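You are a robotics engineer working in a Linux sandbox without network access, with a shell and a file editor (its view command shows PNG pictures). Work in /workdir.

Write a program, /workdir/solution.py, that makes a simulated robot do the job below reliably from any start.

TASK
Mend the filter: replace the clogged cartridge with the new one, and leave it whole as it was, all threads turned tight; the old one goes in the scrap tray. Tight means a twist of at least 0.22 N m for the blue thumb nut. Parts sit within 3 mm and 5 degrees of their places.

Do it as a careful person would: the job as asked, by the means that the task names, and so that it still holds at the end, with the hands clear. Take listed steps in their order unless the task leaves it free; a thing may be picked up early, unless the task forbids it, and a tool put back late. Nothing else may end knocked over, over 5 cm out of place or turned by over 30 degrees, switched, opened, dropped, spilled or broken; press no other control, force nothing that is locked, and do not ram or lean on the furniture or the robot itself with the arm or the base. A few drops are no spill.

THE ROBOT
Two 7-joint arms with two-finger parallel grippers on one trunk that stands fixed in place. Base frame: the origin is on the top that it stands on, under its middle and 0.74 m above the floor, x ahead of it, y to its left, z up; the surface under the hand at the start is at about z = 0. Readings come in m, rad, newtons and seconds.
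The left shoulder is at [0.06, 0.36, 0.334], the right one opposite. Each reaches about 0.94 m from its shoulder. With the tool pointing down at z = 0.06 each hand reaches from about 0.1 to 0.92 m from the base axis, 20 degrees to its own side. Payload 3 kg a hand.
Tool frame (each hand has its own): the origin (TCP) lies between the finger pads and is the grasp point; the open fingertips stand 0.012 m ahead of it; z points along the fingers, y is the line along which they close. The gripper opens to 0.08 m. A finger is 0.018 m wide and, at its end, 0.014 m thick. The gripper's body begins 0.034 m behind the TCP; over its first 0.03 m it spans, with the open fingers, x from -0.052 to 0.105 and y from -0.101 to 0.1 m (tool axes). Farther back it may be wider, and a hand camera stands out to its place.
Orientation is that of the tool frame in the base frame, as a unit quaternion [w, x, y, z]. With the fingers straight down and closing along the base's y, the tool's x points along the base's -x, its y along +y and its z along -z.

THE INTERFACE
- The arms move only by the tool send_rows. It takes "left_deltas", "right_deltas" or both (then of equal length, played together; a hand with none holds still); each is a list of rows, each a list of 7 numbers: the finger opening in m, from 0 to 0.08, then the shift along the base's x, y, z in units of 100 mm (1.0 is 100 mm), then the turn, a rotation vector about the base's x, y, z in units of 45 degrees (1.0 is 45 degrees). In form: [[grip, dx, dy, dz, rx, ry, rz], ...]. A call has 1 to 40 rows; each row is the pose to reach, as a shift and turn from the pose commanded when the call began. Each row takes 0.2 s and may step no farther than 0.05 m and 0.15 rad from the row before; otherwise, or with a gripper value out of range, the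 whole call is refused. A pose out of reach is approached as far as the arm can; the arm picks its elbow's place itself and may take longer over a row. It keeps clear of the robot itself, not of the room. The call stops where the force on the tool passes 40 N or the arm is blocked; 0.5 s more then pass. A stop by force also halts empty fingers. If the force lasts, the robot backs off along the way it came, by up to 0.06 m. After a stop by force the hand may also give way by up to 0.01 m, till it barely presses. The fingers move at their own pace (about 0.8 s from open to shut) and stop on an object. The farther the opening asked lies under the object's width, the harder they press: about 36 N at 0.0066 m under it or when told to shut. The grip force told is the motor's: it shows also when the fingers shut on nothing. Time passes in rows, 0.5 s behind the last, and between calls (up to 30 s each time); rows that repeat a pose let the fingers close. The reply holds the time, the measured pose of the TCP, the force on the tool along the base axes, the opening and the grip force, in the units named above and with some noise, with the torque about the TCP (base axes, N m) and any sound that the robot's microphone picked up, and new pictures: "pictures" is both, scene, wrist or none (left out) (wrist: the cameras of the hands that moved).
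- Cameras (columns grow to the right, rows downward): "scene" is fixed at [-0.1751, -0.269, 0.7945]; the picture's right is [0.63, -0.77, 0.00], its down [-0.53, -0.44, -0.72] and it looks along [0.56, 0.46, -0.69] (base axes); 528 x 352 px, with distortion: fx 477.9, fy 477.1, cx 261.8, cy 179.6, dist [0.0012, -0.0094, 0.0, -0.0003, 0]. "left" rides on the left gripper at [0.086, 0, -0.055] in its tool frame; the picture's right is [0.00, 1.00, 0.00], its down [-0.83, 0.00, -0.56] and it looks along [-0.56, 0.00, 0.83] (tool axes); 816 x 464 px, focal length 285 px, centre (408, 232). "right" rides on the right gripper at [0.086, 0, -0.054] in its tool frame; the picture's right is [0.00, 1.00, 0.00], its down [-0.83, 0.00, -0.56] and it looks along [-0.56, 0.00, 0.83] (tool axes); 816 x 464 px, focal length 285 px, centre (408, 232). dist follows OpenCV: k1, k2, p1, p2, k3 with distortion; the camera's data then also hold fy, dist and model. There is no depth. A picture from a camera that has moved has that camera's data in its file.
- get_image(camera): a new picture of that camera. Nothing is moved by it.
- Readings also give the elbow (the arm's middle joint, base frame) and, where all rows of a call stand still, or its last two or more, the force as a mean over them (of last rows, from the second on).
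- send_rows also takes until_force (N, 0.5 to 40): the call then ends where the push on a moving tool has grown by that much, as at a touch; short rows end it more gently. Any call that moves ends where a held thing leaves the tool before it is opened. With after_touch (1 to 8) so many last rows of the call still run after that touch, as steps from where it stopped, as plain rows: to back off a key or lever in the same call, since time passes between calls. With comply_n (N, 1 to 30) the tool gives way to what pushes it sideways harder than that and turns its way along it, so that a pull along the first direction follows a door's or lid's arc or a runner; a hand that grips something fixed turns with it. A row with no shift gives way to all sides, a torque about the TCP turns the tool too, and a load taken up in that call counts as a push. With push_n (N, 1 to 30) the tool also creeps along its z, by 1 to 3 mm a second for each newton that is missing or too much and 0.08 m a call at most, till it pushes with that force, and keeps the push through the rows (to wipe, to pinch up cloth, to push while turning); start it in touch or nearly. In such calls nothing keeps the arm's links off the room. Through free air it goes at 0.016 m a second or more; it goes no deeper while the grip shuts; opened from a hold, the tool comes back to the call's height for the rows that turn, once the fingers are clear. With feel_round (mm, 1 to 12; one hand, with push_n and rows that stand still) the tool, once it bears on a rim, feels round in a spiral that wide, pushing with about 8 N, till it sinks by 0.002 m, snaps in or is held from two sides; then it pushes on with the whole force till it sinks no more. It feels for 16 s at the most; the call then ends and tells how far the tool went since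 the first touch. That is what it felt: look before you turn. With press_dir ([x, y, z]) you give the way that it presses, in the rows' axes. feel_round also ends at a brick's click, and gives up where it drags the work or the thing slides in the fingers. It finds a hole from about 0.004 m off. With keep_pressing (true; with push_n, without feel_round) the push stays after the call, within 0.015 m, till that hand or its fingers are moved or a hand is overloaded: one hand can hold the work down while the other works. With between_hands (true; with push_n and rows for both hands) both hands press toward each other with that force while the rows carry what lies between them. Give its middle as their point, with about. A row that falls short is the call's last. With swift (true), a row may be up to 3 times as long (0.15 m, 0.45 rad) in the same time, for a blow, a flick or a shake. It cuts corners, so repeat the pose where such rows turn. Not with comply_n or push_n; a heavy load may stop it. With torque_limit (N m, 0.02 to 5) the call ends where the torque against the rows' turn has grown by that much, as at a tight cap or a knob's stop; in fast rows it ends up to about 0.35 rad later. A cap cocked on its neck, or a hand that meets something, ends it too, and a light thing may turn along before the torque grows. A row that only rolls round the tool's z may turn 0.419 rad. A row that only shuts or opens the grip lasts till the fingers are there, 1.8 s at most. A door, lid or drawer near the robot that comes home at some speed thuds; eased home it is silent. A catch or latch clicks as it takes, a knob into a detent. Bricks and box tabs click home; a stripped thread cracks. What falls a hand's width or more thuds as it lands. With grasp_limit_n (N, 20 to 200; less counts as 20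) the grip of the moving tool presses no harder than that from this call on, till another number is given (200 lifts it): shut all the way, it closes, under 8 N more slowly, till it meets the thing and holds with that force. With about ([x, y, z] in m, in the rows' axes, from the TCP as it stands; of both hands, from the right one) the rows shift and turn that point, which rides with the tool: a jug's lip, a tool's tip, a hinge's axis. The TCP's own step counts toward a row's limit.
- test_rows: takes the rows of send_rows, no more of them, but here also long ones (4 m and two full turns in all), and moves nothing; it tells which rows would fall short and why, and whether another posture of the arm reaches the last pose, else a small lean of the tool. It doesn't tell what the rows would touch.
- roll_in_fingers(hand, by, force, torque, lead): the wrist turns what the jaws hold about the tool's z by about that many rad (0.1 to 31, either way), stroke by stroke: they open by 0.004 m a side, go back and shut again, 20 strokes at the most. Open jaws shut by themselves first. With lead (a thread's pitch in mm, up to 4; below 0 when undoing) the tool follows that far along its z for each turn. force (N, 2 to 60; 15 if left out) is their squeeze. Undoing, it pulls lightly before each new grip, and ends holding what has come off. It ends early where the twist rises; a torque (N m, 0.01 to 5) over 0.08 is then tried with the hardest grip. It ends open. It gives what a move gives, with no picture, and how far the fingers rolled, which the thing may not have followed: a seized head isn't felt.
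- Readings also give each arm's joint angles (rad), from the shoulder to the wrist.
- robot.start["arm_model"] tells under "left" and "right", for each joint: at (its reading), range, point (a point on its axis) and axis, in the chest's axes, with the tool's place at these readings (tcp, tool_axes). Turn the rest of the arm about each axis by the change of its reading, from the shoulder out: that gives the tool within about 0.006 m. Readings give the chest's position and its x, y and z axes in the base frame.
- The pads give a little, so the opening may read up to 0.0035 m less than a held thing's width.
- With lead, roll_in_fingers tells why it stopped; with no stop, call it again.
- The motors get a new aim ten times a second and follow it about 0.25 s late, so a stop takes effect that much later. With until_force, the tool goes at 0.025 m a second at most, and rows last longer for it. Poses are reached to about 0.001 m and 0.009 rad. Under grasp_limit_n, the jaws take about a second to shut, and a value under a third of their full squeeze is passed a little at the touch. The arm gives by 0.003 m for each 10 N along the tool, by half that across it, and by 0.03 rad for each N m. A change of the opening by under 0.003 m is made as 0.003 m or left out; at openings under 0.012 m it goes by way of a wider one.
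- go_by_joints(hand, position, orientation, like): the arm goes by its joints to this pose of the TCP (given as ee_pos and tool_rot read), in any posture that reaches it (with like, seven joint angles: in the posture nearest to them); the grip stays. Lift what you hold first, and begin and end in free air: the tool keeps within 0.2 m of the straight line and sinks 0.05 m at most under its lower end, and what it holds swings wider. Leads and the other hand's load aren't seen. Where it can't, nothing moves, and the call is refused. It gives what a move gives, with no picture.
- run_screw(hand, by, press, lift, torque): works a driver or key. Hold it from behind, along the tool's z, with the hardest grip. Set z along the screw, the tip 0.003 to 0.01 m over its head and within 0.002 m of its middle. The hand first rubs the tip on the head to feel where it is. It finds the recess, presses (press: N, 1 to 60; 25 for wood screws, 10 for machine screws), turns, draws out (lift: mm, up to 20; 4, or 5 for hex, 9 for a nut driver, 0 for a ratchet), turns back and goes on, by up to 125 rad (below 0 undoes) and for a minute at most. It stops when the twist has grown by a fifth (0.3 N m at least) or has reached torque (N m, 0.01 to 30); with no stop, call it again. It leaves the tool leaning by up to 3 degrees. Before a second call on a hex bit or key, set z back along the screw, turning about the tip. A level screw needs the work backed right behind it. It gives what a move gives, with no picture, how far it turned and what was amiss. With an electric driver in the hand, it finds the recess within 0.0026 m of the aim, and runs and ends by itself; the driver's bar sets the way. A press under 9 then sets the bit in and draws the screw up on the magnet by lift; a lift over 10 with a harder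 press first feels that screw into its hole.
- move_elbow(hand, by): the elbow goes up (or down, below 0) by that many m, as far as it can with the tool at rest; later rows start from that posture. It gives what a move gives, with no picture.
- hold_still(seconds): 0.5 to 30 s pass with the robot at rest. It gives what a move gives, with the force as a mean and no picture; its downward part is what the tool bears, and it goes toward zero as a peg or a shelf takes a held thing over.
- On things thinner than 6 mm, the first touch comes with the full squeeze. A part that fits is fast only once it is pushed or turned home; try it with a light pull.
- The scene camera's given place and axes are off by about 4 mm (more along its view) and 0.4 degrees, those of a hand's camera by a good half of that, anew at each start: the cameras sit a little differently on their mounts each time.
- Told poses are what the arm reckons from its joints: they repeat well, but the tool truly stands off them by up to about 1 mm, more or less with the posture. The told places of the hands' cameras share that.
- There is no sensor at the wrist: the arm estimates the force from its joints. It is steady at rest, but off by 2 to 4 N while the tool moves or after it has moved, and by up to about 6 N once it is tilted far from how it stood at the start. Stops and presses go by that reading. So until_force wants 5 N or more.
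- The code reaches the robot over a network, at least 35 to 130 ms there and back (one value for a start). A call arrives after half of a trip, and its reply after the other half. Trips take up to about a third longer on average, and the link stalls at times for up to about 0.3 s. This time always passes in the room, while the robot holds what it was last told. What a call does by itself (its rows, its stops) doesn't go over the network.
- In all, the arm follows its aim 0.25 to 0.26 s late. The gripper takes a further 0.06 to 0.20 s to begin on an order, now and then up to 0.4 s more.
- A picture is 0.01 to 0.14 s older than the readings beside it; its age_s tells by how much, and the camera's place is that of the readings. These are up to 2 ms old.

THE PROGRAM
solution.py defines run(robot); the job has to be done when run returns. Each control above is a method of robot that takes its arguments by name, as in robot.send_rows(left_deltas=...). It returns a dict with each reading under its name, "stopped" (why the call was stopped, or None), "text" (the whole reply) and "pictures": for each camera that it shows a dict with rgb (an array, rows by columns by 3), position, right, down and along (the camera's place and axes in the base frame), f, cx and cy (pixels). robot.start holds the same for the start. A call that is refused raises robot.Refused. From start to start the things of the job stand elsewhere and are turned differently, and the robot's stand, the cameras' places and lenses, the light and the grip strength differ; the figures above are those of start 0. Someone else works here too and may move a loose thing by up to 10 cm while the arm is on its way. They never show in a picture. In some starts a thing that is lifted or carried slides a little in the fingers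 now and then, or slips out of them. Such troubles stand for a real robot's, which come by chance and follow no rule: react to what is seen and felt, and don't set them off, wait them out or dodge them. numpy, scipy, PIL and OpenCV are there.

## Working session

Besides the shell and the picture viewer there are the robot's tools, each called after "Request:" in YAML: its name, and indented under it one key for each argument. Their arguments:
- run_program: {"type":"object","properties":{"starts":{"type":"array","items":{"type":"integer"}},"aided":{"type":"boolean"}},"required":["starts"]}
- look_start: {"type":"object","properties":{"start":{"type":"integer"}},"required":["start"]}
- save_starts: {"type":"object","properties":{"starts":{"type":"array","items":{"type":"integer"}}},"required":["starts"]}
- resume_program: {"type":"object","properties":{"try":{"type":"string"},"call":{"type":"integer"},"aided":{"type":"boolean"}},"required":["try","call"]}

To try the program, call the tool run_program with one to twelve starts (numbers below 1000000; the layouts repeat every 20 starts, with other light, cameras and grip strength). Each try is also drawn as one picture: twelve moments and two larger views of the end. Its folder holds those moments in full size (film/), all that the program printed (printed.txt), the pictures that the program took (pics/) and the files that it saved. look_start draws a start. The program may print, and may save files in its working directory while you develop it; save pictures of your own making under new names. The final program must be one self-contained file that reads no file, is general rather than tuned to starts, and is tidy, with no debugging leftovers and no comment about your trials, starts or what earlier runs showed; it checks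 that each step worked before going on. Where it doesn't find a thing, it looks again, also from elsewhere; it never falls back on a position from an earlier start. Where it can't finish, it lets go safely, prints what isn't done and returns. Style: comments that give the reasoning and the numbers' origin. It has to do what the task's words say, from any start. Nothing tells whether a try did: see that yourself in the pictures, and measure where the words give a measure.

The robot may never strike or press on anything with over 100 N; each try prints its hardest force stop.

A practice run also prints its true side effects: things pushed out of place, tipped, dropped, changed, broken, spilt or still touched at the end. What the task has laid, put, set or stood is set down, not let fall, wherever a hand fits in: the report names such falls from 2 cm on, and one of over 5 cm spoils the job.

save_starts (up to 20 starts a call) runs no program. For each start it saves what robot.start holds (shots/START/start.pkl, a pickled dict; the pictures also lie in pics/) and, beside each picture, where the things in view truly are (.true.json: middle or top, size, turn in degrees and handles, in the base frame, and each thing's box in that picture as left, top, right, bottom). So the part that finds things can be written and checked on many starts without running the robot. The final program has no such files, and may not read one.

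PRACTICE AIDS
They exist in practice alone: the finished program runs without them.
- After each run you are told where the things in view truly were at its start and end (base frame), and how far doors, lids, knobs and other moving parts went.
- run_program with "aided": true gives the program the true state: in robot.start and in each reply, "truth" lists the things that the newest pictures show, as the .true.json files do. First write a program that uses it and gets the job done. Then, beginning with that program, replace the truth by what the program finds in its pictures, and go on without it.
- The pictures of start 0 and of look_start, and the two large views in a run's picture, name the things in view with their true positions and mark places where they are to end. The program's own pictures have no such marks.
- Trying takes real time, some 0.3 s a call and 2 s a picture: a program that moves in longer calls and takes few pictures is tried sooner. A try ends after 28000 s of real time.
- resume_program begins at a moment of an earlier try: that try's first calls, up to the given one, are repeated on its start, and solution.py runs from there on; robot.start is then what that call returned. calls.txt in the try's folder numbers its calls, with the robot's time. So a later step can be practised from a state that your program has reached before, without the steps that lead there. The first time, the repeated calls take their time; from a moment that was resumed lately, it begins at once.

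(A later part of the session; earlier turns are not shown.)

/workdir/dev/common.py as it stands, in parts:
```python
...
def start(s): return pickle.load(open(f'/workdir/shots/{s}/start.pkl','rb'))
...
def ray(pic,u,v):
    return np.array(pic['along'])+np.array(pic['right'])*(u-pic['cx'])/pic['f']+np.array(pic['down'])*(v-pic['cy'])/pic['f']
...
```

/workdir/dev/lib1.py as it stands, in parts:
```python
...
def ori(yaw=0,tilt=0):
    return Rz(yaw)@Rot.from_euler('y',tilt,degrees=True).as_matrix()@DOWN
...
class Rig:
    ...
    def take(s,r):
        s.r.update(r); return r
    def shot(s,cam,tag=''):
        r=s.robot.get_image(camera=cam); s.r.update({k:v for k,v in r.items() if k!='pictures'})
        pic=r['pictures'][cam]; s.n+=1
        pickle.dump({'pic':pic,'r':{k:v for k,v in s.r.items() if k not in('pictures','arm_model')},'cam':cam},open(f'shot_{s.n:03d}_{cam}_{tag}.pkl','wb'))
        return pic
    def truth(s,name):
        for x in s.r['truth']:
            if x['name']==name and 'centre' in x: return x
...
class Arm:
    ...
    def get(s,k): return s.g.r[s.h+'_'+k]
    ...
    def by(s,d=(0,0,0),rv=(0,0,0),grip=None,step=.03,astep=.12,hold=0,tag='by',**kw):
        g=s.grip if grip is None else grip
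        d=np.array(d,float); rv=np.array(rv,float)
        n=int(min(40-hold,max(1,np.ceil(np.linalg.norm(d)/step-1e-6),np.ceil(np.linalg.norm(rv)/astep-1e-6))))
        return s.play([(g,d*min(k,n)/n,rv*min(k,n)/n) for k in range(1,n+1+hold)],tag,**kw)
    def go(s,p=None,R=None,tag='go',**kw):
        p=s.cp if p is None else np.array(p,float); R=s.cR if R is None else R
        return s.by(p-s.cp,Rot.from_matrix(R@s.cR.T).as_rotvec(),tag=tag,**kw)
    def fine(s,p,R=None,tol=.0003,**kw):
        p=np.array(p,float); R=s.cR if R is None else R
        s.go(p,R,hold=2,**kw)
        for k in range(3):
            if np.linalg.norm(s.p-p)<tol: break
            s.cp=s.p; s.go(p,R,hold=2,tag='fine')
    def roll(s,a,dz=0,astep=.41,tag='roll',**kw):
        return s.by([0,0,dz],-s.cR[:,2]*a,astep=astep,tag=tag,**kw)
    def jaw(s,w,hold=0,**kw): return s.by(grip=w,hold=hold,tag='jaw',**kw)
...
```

Request:
run_program:
  starts: [8]
  aided: true

```text
start 8: the program ran to its end; ended at 97 s after 68 calls; force stops 0; side effects: wf nut is still touched; picture: runs/004_start8/film.png
truly, at the start (base frame, m): filter head middle [0.374, 0.021, 0.092], turned -96.0 degrees; new cartridge middle [0.36, -0.195, 0.048], turned 18.0 degrees; pressure plate middle [0.374, 0.021, 0.143], turned -96.0 degrees; filter dome middle [0.374, 0.021, 0.108], turned -96.0 degrees; blue thumb nut middle [0.374, 0.021, 0.164], turned -96.0 degrees; clogged cartridge middle [0.374, 0.021, 0.098], turned -96.0 degrees; scrap tray top [0.353, 0.275, 0.013], turned 93.0 degrees; scrap tray middle [0.353, 0.275, 0.024], turned -87.0 degrees; filter leaflet middle [0.636, -0.18, 0.133], turned -90.0 degrees; filter board middle [0.366, 0.051, 0.005], turned -87.0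 degrees
truly, at the end (base frame, m): filter head middle [0.374, 0.021, 0.092], turned -96.0 degrees; new cartridge middle [0.359, -0.195, 0.048], turned 18.0 degrees; pressure plate middle [0.374, 0.021, 0.143], turned -96.0 degrees; filter dome middle [0.374, 0.021, 0.108], turned -96.0 degrees; blue thumb nut middle [0.374, 0.021, 0.2], turned 77.0 degrees; clogged cartridge middle [0.374, 0.021, 0.098], turned -96.0 degrees; scrap tray top [0.353, 0.275, 0.013], turned 93.0 degrees; filter board middle [0.366, 0.051, 0.005], turned -87.0 degrees; scrap tray middle [0.353, 0.275, 0.024], turned -87.0 degrees; filter leaflet middle [0.636, -0.18, 0.133], turned -90.0 degrees
 t=83.6 real=158 p=[0.3736 0.021  0.176 ] e=[-0.4  0.  -3.2] r=[ 0.  -0.3 -0.3] F=[ 1.4 -0.7 -7.8] T=[-0.11, -0.1, 0.08] w=0.0347 gf=40.8 q4=2.522 q7=1.773 hardest press of base, trunk or arm so far: 34 N
   TRUTH blue thumb nut ([0.374, 0.021, 0.171], -163.0, 0, [0.163, 0.179])
   TRUTH filter head ([0.374, 0.021, 0.092], -96.0, 0, [0.009, 0.174])
back       t=84.5 real=161 p=[0.3736 0.021  0.176 ] e=[-0.4  0.  -0.2] r=[ 0.  -0.3 -0.3] F=[-1.2  1.4 -0.7] T=[-0.07, -0.05, 0.09] w=0.0347 gf=40.3 q4=2.522 q7=1.773 hardest press of base, trunk or arm so far: 34 N
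jaw        t=85.4 real=162 p=[0.3736 0.0209 0.176 ] e=[-0.4 -0.1 -0.2] r=[ 0.  -0.3 -0.3] F=[-1.1  1.1 -0.2] T=[-0.05, -0.01, 0.05] w=0.0459 gf=0.0 q4=2.522 q7=1.773 hardest press of base, trunk or arm so far: 34 N
roll       t=88.6 real=165 p=[0.3741 0.0209 0.1759] e=[ 0.1 -0.1 -0.3] r=[-0.1  0.1 -0.5] F=[-0.8  0.5  0.3] T=[0.14, -0.12, -0.19] w=0.0459 gf=0.1 q4=2.519 q7=-3.477 hardest press of base, trunk or arm so far: 34 N
jaw        t=89.8 real=167 p=[0.3741 0.0207 0.1756] e=[ 0.1 -0.3 -0.6] r=[-0.1  0.1 -0.2] F=[ 0.7  0.7 -0.1] T=[0.21, -0.07, -0.24] w=0.035 gf=40.9 q4=2.519 q7=-3.47 hardest press of base, trunk or arm so far: 34 N
roll       t=92.9 real=178 p=[0.3738 0.021  0.1768] e=[-0.2  0.  -0.5] r=[ 0.  -0.   0.3] F=[-0.6  0.2  0. ] T=[0.09, -0.18, 0.0] w=0.035 gf=40.8 q4=2.519 q7=1.773 hardest press of base, trunk or arm so far: 34 N
pull       t=93.9 real=180 p=[0.3736 0.0211 0.18  ] e=[-0.4  0.1 -0.3] r=[-0.1  0.1  0.1] F=[-0.7  0.  -1. ] T=[0.14, -0.14, -0.04] w=0.035 gf=41.1 q4=2.517 q7=1.765 hardest press of base, trunk or arm so far: 34 N
   TRUTH blue thumb nut ([0.374, 0.022, 0.175], 137.0, 0, [0.167, 0.183])
   TRUTH filter head ([0.374, 0.021, 0.092], -96.0, 0, [0.009, 0.174])
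by         t=95.4 real=183 p=[0.3736 0.021  0.2047] e=[-0.4  0.  -0.6] r=[-0.1  0.1  0.1] F=[-0.2  0.4 -1.1] T=[-0.02, -0.08, 0.05] w=0.035 gf=40.9 q4=2.503 q7=1.738 hardest press of base, trunk or arm so far: 34 N
   TRUTH blue thumb nut ([0.374, 0.022, 0.2], 137.0, 0, [0.192, 0.208])
   TRUTH filter head ([0.374, 0.021, 0.092], -96.0, 0, [0.009, 0.174])
roll       t=96.8 real=186 p=[0.3736 0.021  0.2049] e=[-0.4  0.  -0.4] r=[ 0.1 -0.2  0.5] F=[-0.6  0.7  0.1] T=[-0.06, -0.12, 0.0] w=0.035 gf=40.8 q4=2.505 q7=0.707 hardest press of base, trunk or arm so far: 34 N
   TRUTH blue thumb nut ([0.374, 0.021, 0.2], 77.0, 0, [0.192, 0.208])
   TRUTH filter head ([0.374, 0.021, 0.092], -96.0, 0, [0.009, 0.174])
```

```bash
cd /workdir; ls runs; cut -c1-330 runs/004*/printed.txt
```

```text
002_start0
003_start0
004_start8
go         t=1.2 real=1 p=[ 0.4318 -0.1492  0.3848] e=[-88.2   0.8  14.8] r=[ 0.1 -0.   0. ] F=[-0.9 -0.4  0.7] T=[0.06, -0.19, -0.07] w=0.0801 gf=0.1 q4=2.353 q7=0.574 the right wrist leant on something, up to 52 N hardest press of base, trunk or arm so far: 34 N stopped in row 4 (right hand): the arm was blocked (hand on somet
[0.0302, -0.4029, 0.6561]
go         t=2.1 real=2 p=[ 0.4329 -0.1518  0.3837] e=[-87.1 208.2  13.7] r=[-0.3  0.1  0.5] F=[-0.6  0.5 -0.9] T=[0.01, -0.08, 0.01] w=0.0801 gf=0.1 q4=2.353 q7=0.565 the right wrist leant on something, up to 30 N hardest press of base, trunk or arm so far: 34 N stopped in row 2 (right hand): the arm was blocked (hand on someth
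[0.0302, -0.4029, 0.6561]
go         t=4.2 real=3 p=[0.3737 0.0205 0.2996] e=[-0.3 -0.5 -0.4] r=[ 0.2 -0.   0.1] F=[-1.5  1.7  0.6] T=[-0.05, 0.04, -0.14] w=0.0801 gf=0.1 q4=2.396 q7=0.705 hardest press of base, trunk or arm so far: 34 N
still      t=5.3 real=4 p=[0.3739 0.0211 0.2998] e=[-0.1  0.1 -0.2] r=[0.  0.1 0.1] F=[-1.4  1.5  0.5] T=[0.01, 0.01, -0.05] w=0.0801 gf=0.1 q4=2.398 q7=0.7 hardest press of base, trunk or arm so far: 34 N
still      t=6.4 real=5 p=[0.3738 0.0211 0.2997] e=[-0.2  0.1 -0.3] r=[0.  0.1 0.1] F=[-1.5  1.6  0.4] T=[0.0, 0.02, -0.05] w=0.0801 gf=0.0 q4=2.398 q7=0.7 hardest press of base, trunk or arm so far: 34 N
go         t=7.8 real=6 p=[0.3737 0.0215 0.1998] e=[-0.3  0.5 -0.2] r=[0.  0.1 0.1] F=[-0.9  1.9  1.3] T=[-0.08, -0.17, 0.09] w=0.0801 gf=0.2 q4=2.506 q7=0.789 hardest press of base, trunk or arm so far: 34 N
still      t=8.9 real=7 p=[0.3738 0.0215 0.2002] e=[-0.2  0.5  0.2] r=[0.  0.1 0.1] F=[-0.8  1.8  1.3] T=[-0.06, -0.19, 0.08] w=0.0801 gf=0.1 q4=2.506 q7=0.789 hardest press of base, trunk or arm so far: 34 N
still      t=10.0 real=7 p=[0.3738 0.0215 0.2002] e=[-0.2  0.5  0.2] r=[0.  0.1 0.1] F=[-0.9  1.9  1.4] T=[-0.06, -0.2, 0.08] w=0.0801 gf=0.0 q4=2.506 q7=0.789 hardest press of base, trunk or arm so far: 34 N
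roll       t=11.9 real=9 p=[0.3735 0.0213 0.1998] e=[-0.5  0.3 -0.2] r=[-0.3  0.1 -0.4] F=[-0.7  0.6  0.4] T=[0.03, -0.02, 0.03] w=0.0801 gf=0.2 q4=2.51 q7=-1.365 hardest press of base, trunk or arm so far: 34 N
roll       t=13.8 real=11 p=[0.374  0.0213 0.1999] e=[ 0.   0.3 -0.1] r=[ 0.1  0.1 -0.2] F=[ 0.  -0.2  0.7] T=[0.05, -0.12, -0.04] w=0.0801 gf=0.0 q4=2.505 q7=-3.496 hardest press of base, trunk or arm so far: 34 N
still      t=14.9 real=12 p=[0.374  0.0214 0.2002] e=[0.  0.4 0.2] r=[ 0.  -0.   0.1] F=[ 0.1 -0.1  0.2] T=[-0.13, 0.01, 0.05] w=0.0801 gf=0.1 q4=2.506 q7=-3.491 hardest press of base, trunk or arm so far: 34 N
go         t=16.4 real=13 p=[0.374  0.021  0.1697] e=[ 0.   0.  -0.3] r=[ 0.  -0.   0.1] F=[-0.6  0.7  1.2] T=[-0.04, -0.08, 0.15] w=0.0501 gf=0.1 q4=2.52 q7=-3.454 hardest press of base, trunk or arm so far: 34 N
fine       t=17.5 real=14 p=[0.374  0.021  0.1697] e=[ 0.   0.  -0.3] r=[ 0.  -0.   0.1] F=[-0.7  0.6  1.4] T=[-0.02, -0.09, 0.15] w=0.0501 gf=0.0 q4=2.52 q7=-3.454 hardest press of base, trunk or arm so far: 34 N
fine       t=18.7 real=15 p=[0.3741 0.021  0.1706] e=[0.1 0.  0.6] r=[ 0.  -0.   0.1] F=[-0.8  0.6  0.5] T=[0.2, -0.06, -0.03] w=0.0501 gf=0.1 q4=2.52 q7=-3.456 hardest press of base, trunk or arm so far: 34 N
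fine       t=19.9 real=16 p=[0.3743 0.0211 0.1698] e=[ 0.3  0.1 -0.2] r=[ 0.  -0.   0.1] F=[-1.1  0.5  0.5] T=[0.25, 0.01, -0.07] w=0.0501 gf=0.1 q4=2.52 q7=-3.454 hardest press of base, trunk or arm so far: 34 N
jaw        t=21.1 real=19 p=[0.3747 0.0213 0.1699] e=[ 0.7  0.3 -0.1] r=[ 0.  -0.   0.2] F=[1.1 2.5 1. ] T=[-0.13, 0.19, -0.11] w=0.0339 gf=41.8 q4=2.52 q7=-3.454 hardest press of base, trunk or arm so far: 34 N
crack      t=21.8 real=21 p=[0.3747 0.0213 0.1699] e=[ 0.7  0.3 -0.1] r=[-0.1 -0.1 -0.3] F=[2.6 1.2 0.3] T=[0.15, -0.49, -0.02] w=0.0339 gf=41.5 q4=2.522 q7=-3.428 hardest press of base, trunk or arm so far: 34 N
crack      t=22.6 real=24 p=[0.3747 0.0213 0.1699] e=[ 0.7  0.3 -0.1] r=[-0.1 -0.1 -0.3] F=[3.  2.1 0.1] T=[0.04, -0.24, 0.12] w=0.0339 gf=40.8 q4=2.522 q7=-3.391 hardest press of base, trunk or arm so far: 34 N
crack      t=23.4 real=27 p=[0.3747 0.0213 0.1699] e=[ 0.7  0.3 -0.1] r=[-0.1 -0.1 -0.3] F=[2.4 1.7 0. ] T=[0.26, -0.19, 0.04] w=0.0339 gf=41.0 q4=2.522 q7=-3.36 hardest press of base, trunk or arm so far: 34 N
crack      t=24.2 real=30 p=[0.3747 0.0213 0.1699] e=[ 0.7  0.3 -0.1] r=[-0.1 -0.1  0.1] F=[ 3.2  2.3 -0.1] T=[0.08, -0.28, 0.09] w=0.0339 gf=41.0 q4=2.522 q7=-3.316 hardest press of base, trunk or arm so far: 34 N
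crack      t=24.9 real=32 p=[0.3747 0.0213 0.1699] e=[ 0.7  0.3 -0.1] r=[-0.2 -0.   0.1] F=[ 2.6  2.1 -0.5] T=[-0.04, 0.12, -0.14] w=0.0339 gf=41.4 q4=2.522 q7=-3.285 hardest press of base, trunk or arm so far: 34 N
roll       t=28.1 real=44 p=[0.3742 0.0212 0.1708] e=[0.2 0.2 0.8] r=[0.3 0.  0.2] F=[0.4 2.1 3.1] T=[0.03, -0.11, 0.2] w=0.0339 gf=41.3 q4=2.519 q7=1.784 hardest press of base, trunk or arm so far: 34 N
jaw        t=29.1 real=47 p=[0.374  0.0211 0.1695] e=[ 0.   0.1 -0.5] r=[0.3 0.  0.2] F=[-1.2  0.8  1. ] T=[-0.17, -0.13, 0.13] w=0.0459 gf=0.0 q4=2.519 q7=1.785 hardest press of base, trunk or arm so far: 34 N
roll       t=32.3 real=49 p=[0.3737 0.0209 0.1697] e=[-0.3 -0.1 -0.3] r=[ 0.  -0.2 -0.4] F=[-0.6  0.8  0.8] T=[0.0, -0.15, -0.03] w=0.0459 gf=0.0 q4=2.524 q7=-3.457 hardest press of base, trunk or arm so far: 34 N
jaw        t=34.0 real=53 p=[0.3746 0.021  0.1698] e=[ 0.6  0.  -0.2] r=[-0.  -0.3 -0.2] F=[1.7 1.7 0.7] T=[0.0, -0.25, -0.22] w=0.035 gf=40.4 q4=2.522 q7=-3.454 hardest press of base, trunk or arm so far: 34 N
roll       t=37.1 real=64 p=[0.3739 0.021  0.1707] e=[-0.1  0.  -0.3] r=[ 0.  -0.3  0.3] F=[-1.1 -0.1 -0.8] T=[0.02, -0.31, -0.09] w=0.035 gf=41.5 q4=2.524 q7=1.784 hardest press of base, trunk or arm so far: 34 N
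jaw        t=38.3 real=66 p=[0.3739 0.021  0.1707] e=[-0.1  0.  -0.3] r=[ 0.  -0.3  0.1] F=[-1.1  0.4 -0.9] T=[0.02, -0.29, -0.12] w=0.0462 gf=0.2 q4=2.524 q7=1.782 hardest press of base, trunk or arm so far: 34 N
roll       t=41.5 real=68 p=[0.3742 0.0207 0.1707] e=[ 0.2 -0.3 -0.3] r=[-0.3  0.  -0.2] F=[0.  1.4 0.5] T=[-0.07, -0.01, -0.1] w=0.0462 gf=0.0 q4=2.52 q7=-3.466 hardest press of base, trunk or arm so far: 34 N
jaw        t=42.5 real=70 p=[0.3745 0.021  0.171 ] e=[ 0.5  0.  -0. ] r=[-0.4  0.1  0.1] F=[ 3.5 -0.5  0.3] T=[-0.18, 0.25, -0.06] w=0.0339 gf=40.8 q4=2.52 q7=-3.464 hardest press of base, trunk or arm so far: 34 N
roll       t=45.6 real=81 p=[0.3743 0.022  0.1721] e=[0.3 1.  0. ] r=[ 0.2 -0.2  0.4] F=[ 2.5  2.3 -0.5] T=[-0.04, -0.19, -0.09] w=0.0328 gf=41.4 q4=2.52 q7=1.785 hardest press of base, trunk or arm so far: 34 N
jaw        t=47.0 real=83 p=[0.3742 0.022  0.172 ] e=[ 0.2  1.  -0.1] r=[ 0.2 -0.2  0.5] F=[-1.3  0.3 -0.3] T=[-0.04, -0.18, -0.11] w=0.0459 gf=0.0 q4=2.52 q7=1.787 hardest press of base, trunk or arm so far: 34 N
roll       t=50.2 real=85 p=[0.374  0.021  0.1722] e=[0.  0.  0.1] r=[-0.1  0.1 -0.4] F=[-0.4  1.7  0.5] T=[-0.28, -0.01, -0.02] w=0.0459 gf=0.1 q4=2.52 q7=-3.47 hardest press of base, trunk or arm so far: 34 N
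jaw        t=51.2 real=87 p=[0.3743 0.0211 0.1721] e=[0.3 0.1 0. ] r=[-0.   0.2 -0. ] F=[1.5 2.2 0.3] T=[-0.11, -0.06, 0.0] w=0.0347 gf=40.8 q4=2.519 q7=-3.463 hardest press of base, trunk or arm so far: 34 N
roll       t=54.4 real=97 p=[0.3738 0.021  0.1732] e=[-0.2  0.   0.1] r=[0.2 0.2 0.1] F=[-0.7  0.5  0.5] T=[0.19, -0.07, 0.04] w=0.0347 gf=41.3 q4=2.519 q7=1.777 hardest press of base, trunk or arm so far: 34 N
jaw        t=55.3 real=99 p=[0.3738 0.021  0.1732] e=[-0.2  0.   0.1] r=[0.2 0.2 0.1] F=[-1.6  1.   0.1] T=[0.08, -0.18, -0.05] w=0.0459 gf=0.0 q4=2.517 q7=1.775 hardest press of base, trunk or arm so far: 34 N
roll       t=58.5 real=101 p=[0.3737 0.0211 0.1729] e=[-0.3  0.1 -0.2] r=[-0.2 -0.1 -0.4] F=[-0.6  0.7 -0.2] T=[0.16, -0.1, -0.16] w=0.0459 gf=0.0 q4=2.524 q7=-3.468 hardest press of base, trunk or arm so far: 34 N
jaw        t=60.0 real=105 p=[0.3743 0.0211 0.1732] e=[0.3 0.1 0.1] r=[ 0.  -0.  -0.2] F=[-1.1  0.7  0.3] T=[0.06, -0.07, 0.06] w=0.035 gf=40.9 q4=2.519 q7=-3.463 hardest press of base, trunk or arm so far: 34 N
roll       t=63.2 real=115 p=[0.3739 0.0211 0.1741] e=[-0.1  0.1 -0.1] r=[-0.2 -0.2  0.1] F=[-1.   0.9  1.6] T=[0.18, -0.14, -0.19] w=0.035 gf=40.5 q4=2.522 q7=1.777 hardest press of base, trunk or arm so far: 34 N
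jaw        t=64.1 real=117 p=[0.3739 0.0212 0.1741] e=[-0.1  0.2 -0.1] r=[-0.2 -0.2  0.1] F=[-0.7  0.5  0.7] T=[0.16, -0.12, -0.18] w=0.0459 gf=0.1 q4=2.524 q7=1.777 hardest press of base, trunk or arm so far: 34 N
roll       t=67.3 real=119 p=[0.3738 0.0214 0.1741] e=[-0.2  0.4 -0.1] r=[-0.1  0.1 -0.3] F=[-0.8  0.7  0.6] T=[-0.22, -0.12, 0.19] w=0.0459 gf=0.0 q4=2.522 q7=-3.473 hardest press of base, trunk or arm so far: 34 N
jaw        t=68.8 real=123 p=[0.3742 0.0212 0.1741] e=[ 0.2  0.2 -0.1] r=[-0.1  0.1 -0.1] F=[0.3 0.4 0.4] T=[-0.14, -0.24, 0.13] w=0.0328 gf=41.1 q4=2.52 q7=-3.468 hardest press of base, trunk or arm so far: 34 N
roll       t=72.0 real=135 p=[0.3741 0.0214 0.1753] e=[0.1 0.4 0.1] r=[-0.1 -0.1  0.1] F=[-1.6 -0.1 -0.8] T=[0.11, -0.12, 0.0] w=0.0328 gf=40.8 q4=2.52 q7=1.773 hardest press of base, trunk or arm so far: 34 N
pull       t=72.9 real=137 p=[0.3741 0.0214 0.1753] e=[ 0.1  0.4 -2.9] r=[-0.1 -0.1  0.1] F=[ 0.6 -2.3 -8.4] T=[0.09, -0.15, 0.05] w=0.0328 gf=41.1 q4=2.52 q7=1.772 hardest press of base, trunk or arm so far: 34 N
   TRUTH blue thumb nut ([0.374, 0.021, 0.17], -103.0, 0, [0.162, 0.178])
   TRUTH filter head ([0.374, 0.021, 0.092], -96.0, 0, [0.009, 0.174])
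back       t=73.8 real=140 p=[0.3741 0.0214 0.1753] e=[0.1 0.4 0.1] r=[-0.1 -0.1  0.1] F=[-1.8  0.  -1.3] T=[0.12, -0.1, 0.06] w=0.0328 gf=41.2 q4=2.52 q7=1.772 hardest press of base, trunk or arm so far: 34 N
jaw        t=74.8 real=141 p=[0.3741 0.0214 0.1753] e=[0.1 0.4 0.1] r=[-0.1 -0.1  0.1] F=[-1.8 -0.1 -1. ] T=[0.13, -0.1, 0.02] w=0.0459 gf=0.0 q4=2.52 q7=1.773 hardest press of base, trunk or arm so far: 34 N
roll       t=77.9 real=143 p=[0.3738 0.0207 0.1752] e=[-0.2 -0.3 -0. ] r=[ 0.1  0.1 -0.3] F=[-0.3  0.3 -0.5] T=[0.04, -0.17, 0.1] w=0.0459 gf=0.0 q4=2.517 q7=-3.464 hardest press of base, trunk or arm so far: 34 N
jaw        t=79.4 real=146 p=[0.3743 0.0209 0.175 ] e=[ 0.3 -0.1 -0.2] r=[ 0.1  0.1 -0. ] F=[-0.2  0.3 -0.6] T=[-0.07, -0.09, 0.11] w=0.0347 gf=40.4 q4=2.517 q7=-3.461 hardest press of base, trunk or arm so far: 34 N
roll       t=82.6 real=156 p=[0.3736 0.021  0.176 ] e=[-0.4  0.  -0.2] r=[ 0.  -0.3 -0.1] F=[-0.4  1.1 -0.2] T=[-0.06, -0.07, 0.09] w=0.0347 gf=40.5 q4=2.522 q7=1.775 hardest press of base, trunk or arm so far: 34 N
pull       t=83.6 real=158 p=[0.3736 0.021  0.176 ] e=[-0.4  0.  -3.2] r=[ 0.  -0.3 -0.3] F=[ 1.4 -0.7 -7.8] T=[-0.11, -0.1, 0.08] w=0.0347 gf=40.8 q4=2.522 q7=1.773 hardest press of base, trunk or arm so far: 34 N
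   TRUTH blue thumb nut ([0.374, 0.021, 0.171], -163.0, 0, [0.163, 0.179])
   TRUTH filter head ([0.374, 0.021, 0.092], -96.0, 0, [0.009, 0.174])
back       t=84.5 real=161 p=[0.3736 0.021  0.176 ] e=[-0.4  0.  -0.2] r=[ 0.  -0.3 -0.3] F=[-1.2  1.4 -0.7] T=[-0.07, -0.05, 0.09] w=0.0347 gf=40.3 q4=2.522 q7=1.773 hardest press of base, trunk or arm so far: 34 N
jaw        t=85.4 real=162 p=[0.3736 0.0209 0.176 ] e=[-0.4 -0.1 -0.2] r=[ 0.  -0.3 -0.3] F=[-1.1  1.1 -0.2] T=[-0.05, -0.01, 0.05] w=0.0459 gf=0.0 q4=2.522 q7=1.773 hardest press of base, trunk or arm so far: 34 N
roll       t=88.6 real=165 p=[0.3741 0.0209 0.1759] e=[ 0.1 -0.1 -0.3] r=[-0.1  0.1 -0.5] F=[-0.8  0.5  0.3] T=[0.14, -0.12, -0.19] w=0.0459 gf=0.1 q4=2.519 q7=-3.477 hardest press of base, trunk or arm so far: 34 N
jaw        t=89.8 real=167 p=[0.3741 0.0207 0.1756] e=[ 0.1 -0.3 -0.6] r=[-0.1  0.1 -0.2] F=[ 0.7  0.7 -0.1] T=[0.21, -0.07, -0.24] w=0.035 gf=40.9 q4=2.519 q7=-3.47 hardest press of base, trunk or arm so far: 34 N
roll       t=92.9 real=178 p=[0.3738 0.021  0.1768] e=[-0.2  0.  -0.5] r=[ 0.  -0.   0.3] F=[-0.6  0.2  0. ] T=[0.09, -0.18, 0.0] w=0.035 gf=40.8 q4=2.519 q7=1.773 hardest press of base, trunk or arm so far: 34 N
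pull       t=93.9 real=180 p=[0.3736 0.0211 0.18  ] e=[-0.4  0.1 -0.3] r=[-0.1  0.1  0.1] F=[-0.7  0.  -1. ] T=[0.14, -0.14, -0.04] w=0.035 gf=41.1 q4=2.517 q7=1.765 hardest press of base, trunk or arm so far: 34 N
   TRUTH blue thumb nut ([0.374, 0.022, 0.175], 137.0, 0, [0.167, 0.183])
   TRUTH filter head ([0.374, 0.021, 0.092], -96.0, 0, [0.009, 0.174])
by         t=95.4 real=183 p=[0.3736 0.021  0.2047] e=[-0.4  0.  -0.6] r=[-0.1  0.1  0.1] F=[-0.2  0.4 -1.1] T=[-0.02, -0.08, 0.05] w=0.035 gf=40.9 q4=2.503 q7=1.738 hardest press of base, trunk or arm so far: 34 N
   TRUTH blue thumb nut ([0.374, 0.022, 0.2], 137.0, 0, [0.192, 0.208])
   TRUTH filter head ([0.374, 0.021, 0.092], -96.0, 0, [0.009, 0.174])
roll       t=96.8 real=186 p=[0.3736 0.021  0.2049] e=[-0.4  0.  -0.4] r=[ 0.1 -0.2  0.5] F=[-0.6  0.7  0.1] T=[-0.06, -0.12, 0.0] w=0.035 gf=40.8 q4=2.505 q7=0.707 hardest press of base, trunk or arm so far: 34 N
   TRUTH blue thumb nut ([0.374, 0.021, 0.2], 77.0, 0, [0.192, 0.208])
   TRUTH filter head ([0.374, 0.021, 0.092], -96.0, 0, [0.009, 0.174])
```

View /workdir/runs/004_start8/film.png

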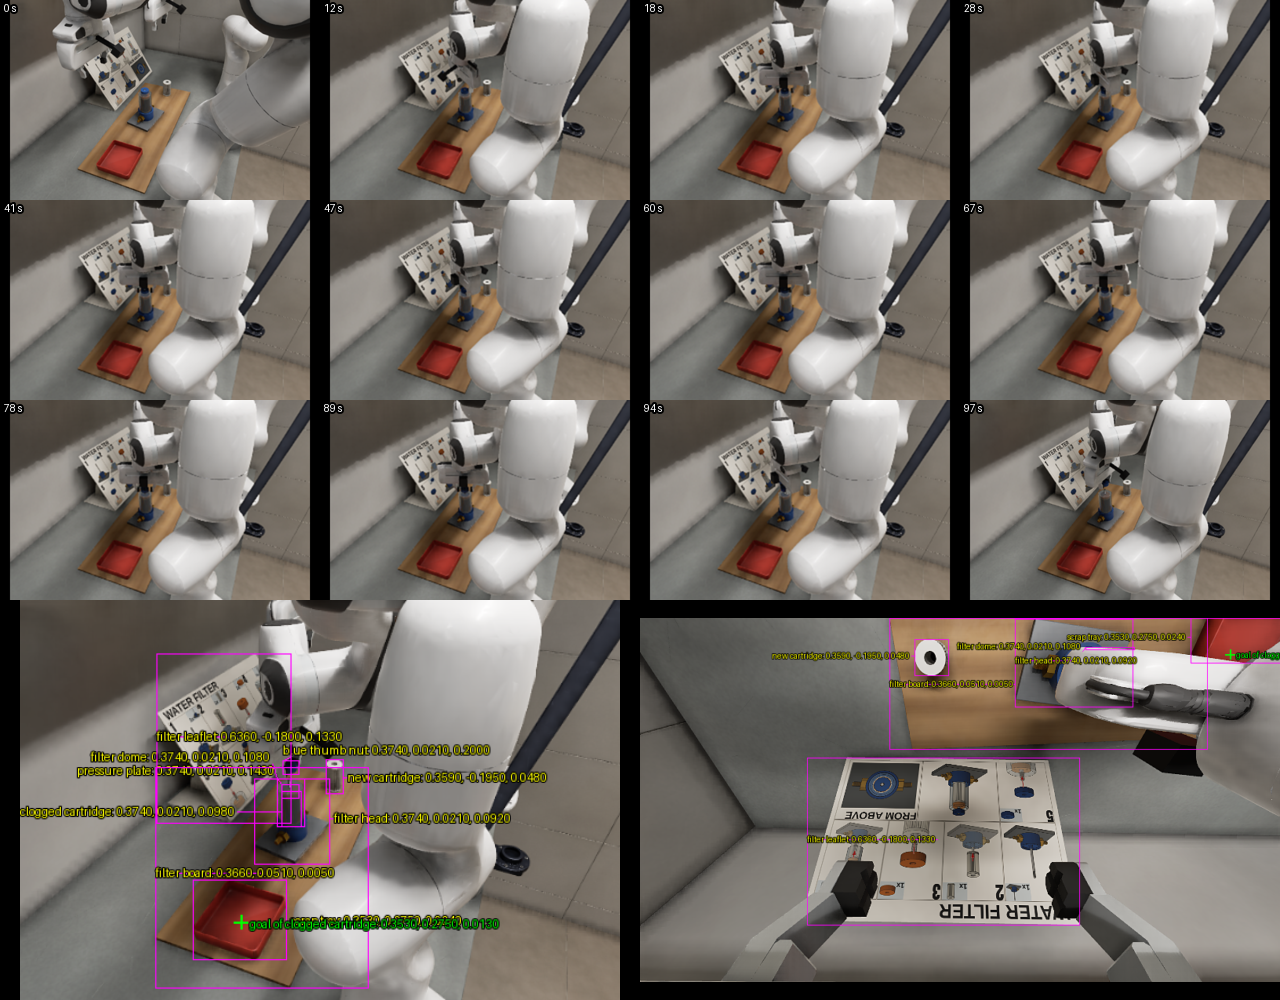

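```bash
cd /workdir && head -4 runs/004*/printed.txt; python3 -c "
import sys; sys.path.insert(0,'dev')
from common import *
p=start(1)['pictures']['scene']; print({k:v for k,v in p.items() if k!='rgb'})
Image.fromarray(p['rgb']).resize((1584,1056),Image.LANCZOS).save('dev/a.png')
"
```

```text
go         t=1.2 real=1 p=[ 0.4318 -0.1492  0.3848] e=[-88.2   0.8  14.8] r=[ 0.1 -0.   0. ] F=[-0.9 -0.4  0.7] T=[0.06, -0.19, -0.07] w=0.0801 gf=0.1 q4=2.353 q7=0.574 the right wrist leant on something, up to 52 N hardest press of base, trunk or arm so far: 34 N stopped in row 4 (right hand): the arm was blocked (hand on something outside); the commanded pose is now the measured one
[0.0302, -0.4029, 0.6561]
go         t=2.1 real=2 p=[ 0.4329 -0.1518  0.3837] e=[-87.1 208.2  13.7] r=[-0.3  0.1  0.5] F=[-0.6  0.5 -0.9] T=[0.01, -0.08, 0.01] w=0.0801 gf=0.1 q4=2.353 q7=0.565 the right wrist leant on something, up to 30 N hardest press of base, trunk or arm so far: 34 N stopped in row 2 (right hand): the arm was blocked (hand on something outside); the commanded pose is now the measured one
[0.0302, -0.4029, 0.6561]
{'position': array([-1.0314,  2.2966,  0.8461]), 'right': array([-0.8673, -0.4979,  0.    ]), 'down': array([-0.1212,  0.2112, -0.9699]), 'along': array([ 0.4829, -0.8412, -0.2435]), 'f': 477.9, 'cx': 261.8, 'cy': 179.6, 'fy': 477.1, 'dist': array([ 0.0012, -0.0094,  0.    , -0.0003,  0.    ]), 'model': 'radial', 'age_s': 0.099}
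```

View /workdir/dev/a.png

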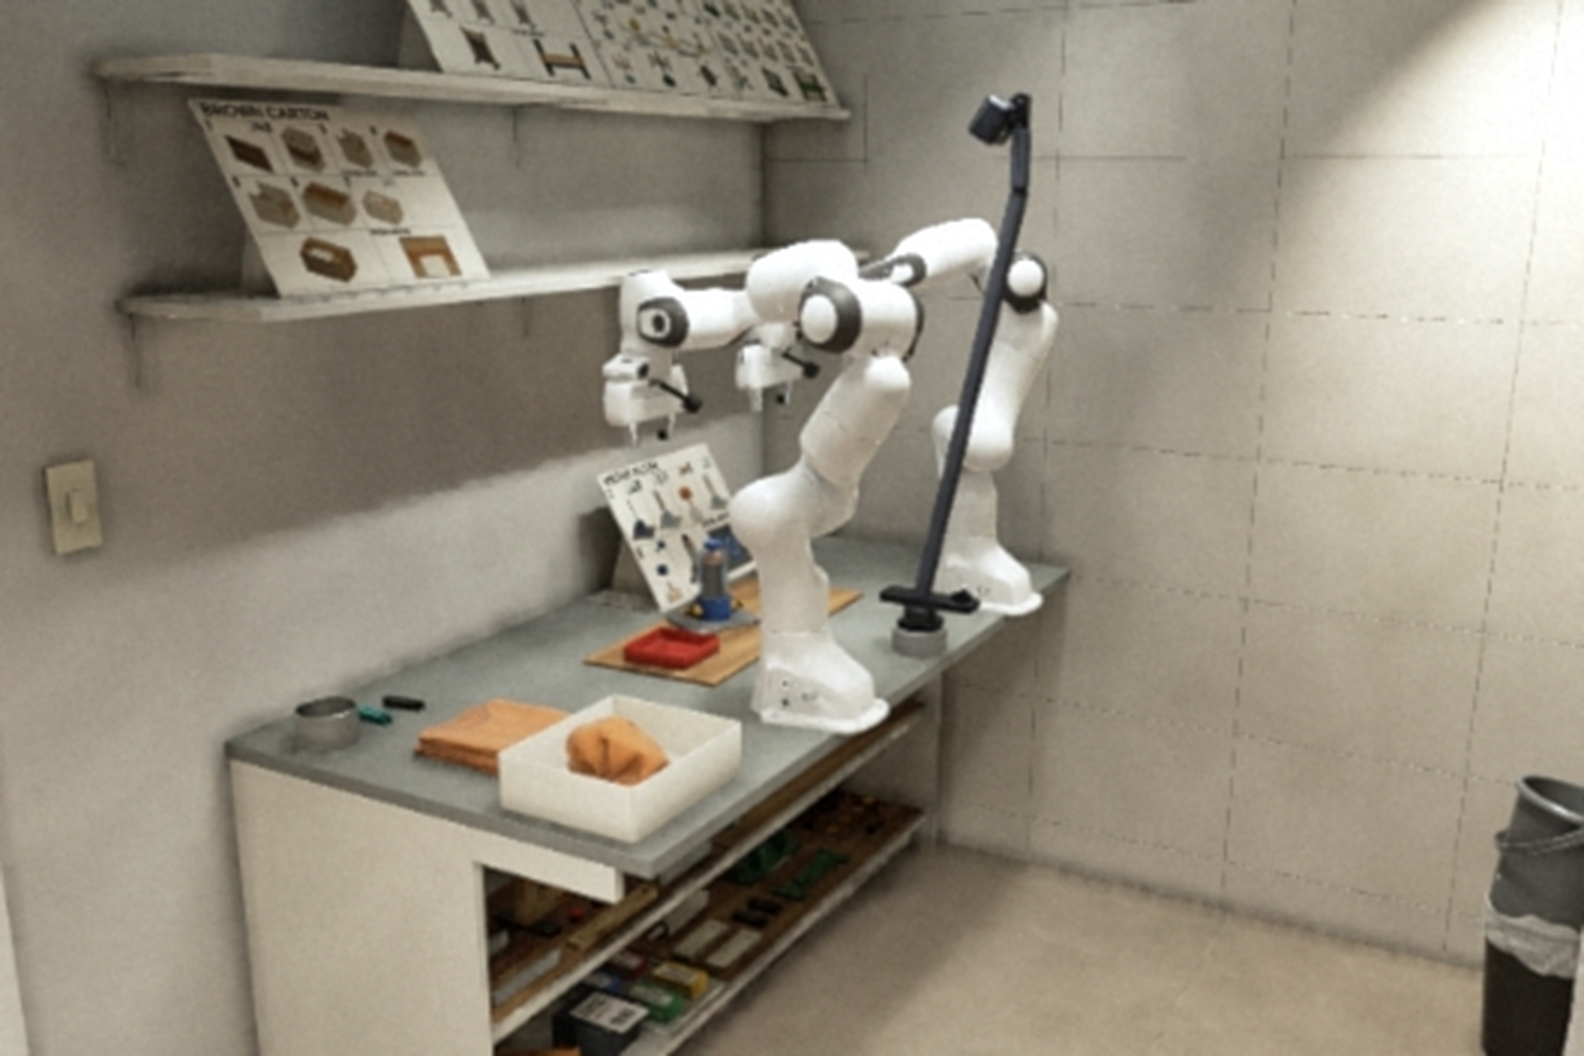

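```bash
cd /workdir && python3 -c "
import sys; sys.path.insert(0,'dev')
from common import *
p=start(1)['pictures']['scene']
def onax(u,v,ax,val):
    d=ray(p,u/3,v/3); o=p['position']; return o+d*(val-o[ax])/d[ax]
print('table back-left',onax(228,742,2,0),'front-left',onax(655,865,2,0),'front right',onax(1068,570,2,0))
b=onax(116,309,0,.745); print('shelf back-left bottom',b)
print('front-left bottom',onax(265,322,1,b[1]),onax(265,322,2,b[2]),'top',onax(265,303,1,b[1]))
print('front-right',onax(868,258,1,-.69))
print('wrist top left arm', onax(648,272,1,.264))
print('pole base',onax(920,650,2,0),'pole top',onax(1020,100,1,0),onax(975,380,1,0))
print('leaflet top',onax(600,474,2,.265))
for s in range(20):
    d=start(s); print(s,d['left_ee_pos'][0],d['left_ee_pos'][2],'|',d['right_ee_pos'][0],d['right_ee_pos'][2])
"
```

```text
table back-left [ 7.51824320e-01  9.24746978e-01 -1.11022302e-16] front-left [-0.05764278  0.93339463  0.        ] front right [-0.04236823 -0.69232009  0.        ]
shelf back-left bottom [0.745      1.03845456 0.67372148]
front-left bottom [0.4513811  1.03845456 0.67014682] [0.42125696 1.06401501 0.67372148] top [0.44831821 1.03845456 0.69411668]
front-right [ 0.46532387 -0.69        0.67062923]
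wrist top left arm [0.40514354 0.264      0.69231139]
pole base [ 0.00941104 -0.01707234  0.        ] pole top [-0.15195268  0.          0.97019527] [-0.08942732  0.          0.5102345 ]
leaflet top [0.7163977  0.00797299 0.265     ]
0 0.2903 0.3437 | 0.3359 0.4182
1 0.4069 0.4015 | 0.3906 0.4147
2 0.3984 0.4276 | 0.361 0.4321
3 0.3957 0.3952 | 0.4853 0.3434
4 0.5578 0.3419 | 0.405 0.3747
5 0.3602 0.4117 | 0.3657 0.4358
6 0.4608 0.3721 | 0.6285 0.347
7 0.3717 0.4131 | 0.626 0.3371
8 0.4273 0.3761 | 0.3827 0.3943
9 0.525 0.37 | 0.5684 0.3584
10 0.5595 0.3385 | 0.5599 0.3387
11 0.3629 0.4018 | 0.3663 0.418
12 0.3965 0.4343 | 0.4262 0.3624
13 0.558 0.3613 | 0.3898 0.3907
14 0.3792 0.4364 | 0.6107 0.3413
15 0.5948 0.3427 | 0.4677 0.3553
16 0.4312 0.3445 | 0.3345 0.3796
17 0.4118 0.3952 | 0.3951 0.395
18 0.488 0.3418 | 0.5804 0.353
19 0.5045 0.3377 | 0.3869 0.3969
```

```bash
cd /workdir && cat > dev/e4.py <<'E'
NUT,DOME,PLATE,OLD,NEW,HEAD='blue thumb nut','filter dome','pressure plate','clogged cartridge','new cartridge','filter head'
def run(robot):
    g=Rig(robot); L=Arm(g,'left'); A=Arm(g,'right')
    c=np.array(g.truth(NUT)['centre']); yaw=g.truth(NUT)['yaw']
    for a in (L,A): a.go([a.p[0],a.p[1],0.32])
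    L.go([0.44,0.36,0.32]); L.go([0.36,0.68,0.32]); print(L.get('elbow'))
    A.go([c[0],c[1],0.30],ori(0))
    A.go([c[0],c[1],0.20],ori(((yaw+15)%30)-15))
    A.fine([c[0],c[1],0.170],grip=.05,step=.015)
    A.jaw(0.)
    def meas(tag):
        T=[]
        for i in range(4):
            r=g.take(robot.hold_still(seconds=.5)); T.append(A.get('torque')[2])
        r=g.take(robot.get_image(camera='scene'))
        y=np.degrees(np.arctan2(-A.R[1,0],-A.R[0,0])); yc=np.degrees(np.arctan2(-A.cR[1,0],-A.cR[0,0]))
        print('MEAS',tag,'cmd',round(yc,2),'hand',round(y,2),'q7',A.q[6],'nut',g.truth(NUT)['yaw'],g.truth(NUT)['centre'],'head',g.truth(HEAD)['yaw'],T,round(np.mean(T),3),A.get('gripper_width'))
    meas('start')
    for k in range(4):
        A.roll(np.radians(5)); meas('undo')
    A.roll(np.radians(40)); meas('undo')
    for k in range(3):
        A.roll(np.radians(-10)); meas('do')
    for k in range(22):
        A.roll(np.radians(-4)); meas('do')
    A.jaw(.06)
    A.by([0,0,.04])
    g.shot('right','end')
E
cat dev/lib1.py dev/e4.py > solution.py
```

```text
(no output)
```

Request:
run_program:
  starts: [2]
  aided: true

```text
start 2: the program ran to its end; ended at 175 s after 199 calls; force stops 0; side effects: none; picture: runs/005_start2/film.png
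truly, at the start (base frame, m): filter head middle [0.333, -0.076, 0.092], turned -103.0 degrees; new cartridge middle [0.354, -0.244, 0.048], turned -145.0 degrees; pressure plate middle [0.333, -0.076, 0.143], turned -103.0 degrees; filter dome middle [0.333, -0.076, 0.108], turned -103.0 degrees; blue thumb nut middle [0.333, -0.076, 0.164], turned -103.0 degrees; clogged cartridge middle [0.333, -0.076, 0.098], turned -103.0 degrees; scrap tray top [0.356, 0.22, 0.013], turned 93.0 degrees; scrap tray middle [0.356, 0.22, 0.024], turned -87.0 degrees; filter board middle [0.367, -0.004, 0.005], turned -87.0 degrees
truly, at the end (base frame, m): filter head middle [0.333, -0.076, 0.092], turned -103.0 degrees; new cartridge middle [0.354, -0.245, 0.048], turned -145.0 degrees; pressure plate middle [0.333, -0.077, 0.143], turned -103.0 degrees; filter dome middle [0.333, -0.076, 0.107], turned -103.0 degrees; blue thumb nut middle [0.333, -0.076, 0.164], turned -137.0 degrees; clogged cartridge middle [0.333, -0.076, 0.098], turned -103.0 degrees; scrap tray top [0.356, 0.22, 0.013], turned 93.0 degrees; filter board middle [0.367, -0.005, 0.005], turned -87.0 degrees; folded orange t-shirt middle [0.351, 0.64, 0.031], turned -89.0 degrees; folded orange t-shirt middle [0.361, 0.644, 0.01], turned -91.0 degrees; scrap tray middle [0.356, 0.22, 0.024], turned -87.0 degrees; peg tin middle [0.606, 0.75, 0.028], turned 90.0 degrees; filter leaflet middle [0.638, -0.308, 0.133], turned -90.0 degrees; teal peg middle [0.607, 0.655, 0.008], turned -96.0 degrees; black peg middle [0.607, 0.59, 0.008], turned -82.0 degrees
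MEAS do cmd -43.0 hand -43.07 q7 1.445 nut -117.0 [0.333, -0.076, 0.164] head -103.0 [0.12, 0.02, 0.09, 0.04] 0.067 0.0338
roll       t=138.8 real=369 p=[ 0.3331 -0.0763  0.1692] e=[ 0.1 -0.3 -0.8] r=[ 0.   0.  -0.2] F=[1.9 0.7 0.4] T=[-0.03, 0.32, 0.06] w=0.0332 gf=30.6 q4=2.738 q7=1.515
MEAS do cmd -47.0 hand -47.39 q7 1.517 nut -116.0 [0.333, -0.076, 0.164] head -103.0 [-0.08, 0.08, -0.06, 0.11] 0.012 0.0328
roll       t=143.9 real=386 p=[ 0.333  -0.0761  0.1693] e=[ 0.  -0.1 -0.7] r=[0.  0.  0.7] F=[ 0.7 -0.3  1.3] T=[0.05, 0.3, 0.46] w=0.0328 gf=38.1 q4=2.737 q7=1.567
MEAS do cmd -51.0 hand -50.93 q7 1.578 nut -119.0 [0.333, -0.076, 0.164] head -103.0 [0.31, 0.09, 0.11, 0.19] 0.175 0.0328
roll       t=148.9 real=403 p=[ 0.333  -0.0761  0.1693] e=[ 0.  -0.1 -0.7] r=[-0.1 -0.1  0.7] F=[ 1.1 -0.8  1.1] T=[-0.25, 0.29, 0.45] w=0.0328 gf=38.2 q4=2.737 q7=1.635
MEAS do cmd -55.0 hand -54.92 q7 1.646 nut -123.0 [0.333, -0.076, 0.164] head -103.0 [0.42, 0.24, 0.19, 0.29] 0.285 0.0328
roll       t=154.0 real=420 p=[ 0.333  -0.0761  0.1693] e=[ 0.  -0.1 -0.7] r=[-0.1 -0.1  1.1] F=[ 1.5 -0.3  0.7] T=[-0.13, 0.25, 0.73] w=0.0328 gf=38.0 q4=2.737 q7=1.696
MEAS do cmd -59.0 hand -58.57 q7 1.71 nut -126.0 [0.333, -0.076, 0.164] head -103.0 [0.59, 0.4, 0.28, 0.31] 0.395 0.0328
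roll       t=159.0 real=439 p=[ 0.3329 -0.0761  0.1693] e=[-0.1 -0.1 -0.7] r=[-0.1 -0.1  1.3] F=[ 1.8 -2.3  0. ] T=[-0.14, 0.2, 0.62] w=0.0328 gf=37.6 q4=2.737 q7=1.761
MEAS do cmd -63.0 hand -62.52 q7 1.775 nut -130.0 [0.333, -0.076, 0.164] head -103.0 [0.62, 0.32, 0.59, 0.19] 0.43 0.0328
roll       t=164.1 real=459 p=[ 0.3329 -0.0761  0.1693] e=[-0.1 -0.1 -0.7] r=[-0.1 -0.1  1.1] F=[ 1.7 -1.8 -1.3] T=[-0.16, 0.29, 0.6] w=0.0328 gf=38.3 q4=2.737 q7=1.833
MEAS do cmd -67.0 hand -66.74 q7 1.845 nut -134.0 [0.333, -0.076, 0.164] head -103.0 [0.42, 0.21, 0.17, 0.29] 0.272 0.0328
roll       t=169.1 real=477 p=[ 0.333  -0.0761  0.1693] e=[ 0.  -0.1 -0.7] r=[-0.1 -0.1  1.4] F=[ 4.5 -0.5 -1.5] T=[0.05, 0.32, 0.95] w=0.0328 gf=38.3 q4=2.737 q7=1.895
MEAS do cmd -71.0 hand -70.62 q7 1.913 nut -137.0 [0.333, -0.076, 0.164] head -103.0 [0.55, 0.48, 0.35, 0.21] 0.397 0.0328
jaw        t=174.4 real=495 p=[ 0.333  -0.076   0.1692] e=[ 0.   0.  -0.8] r=[-0.2 -0.  -0. ] F=[ 2.7 -1.1 -1.7] T=[0.16, 0.51, 0.12] w=0.0598 gf=0.0 q4=2.737 q7=1.922
by         t=175.3 real=495 p=[ 0.3325 -0.0767  0.2093] e=[-0.5 -0.7 -0.7] r=[-0.1 -0.1 -0. ] F=[ 2.2  1.4 -1. ] T=[-0.18, 0.37, -0.11] w=0.0598 gf=0.0 q4=2.712 q7=1.874
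```

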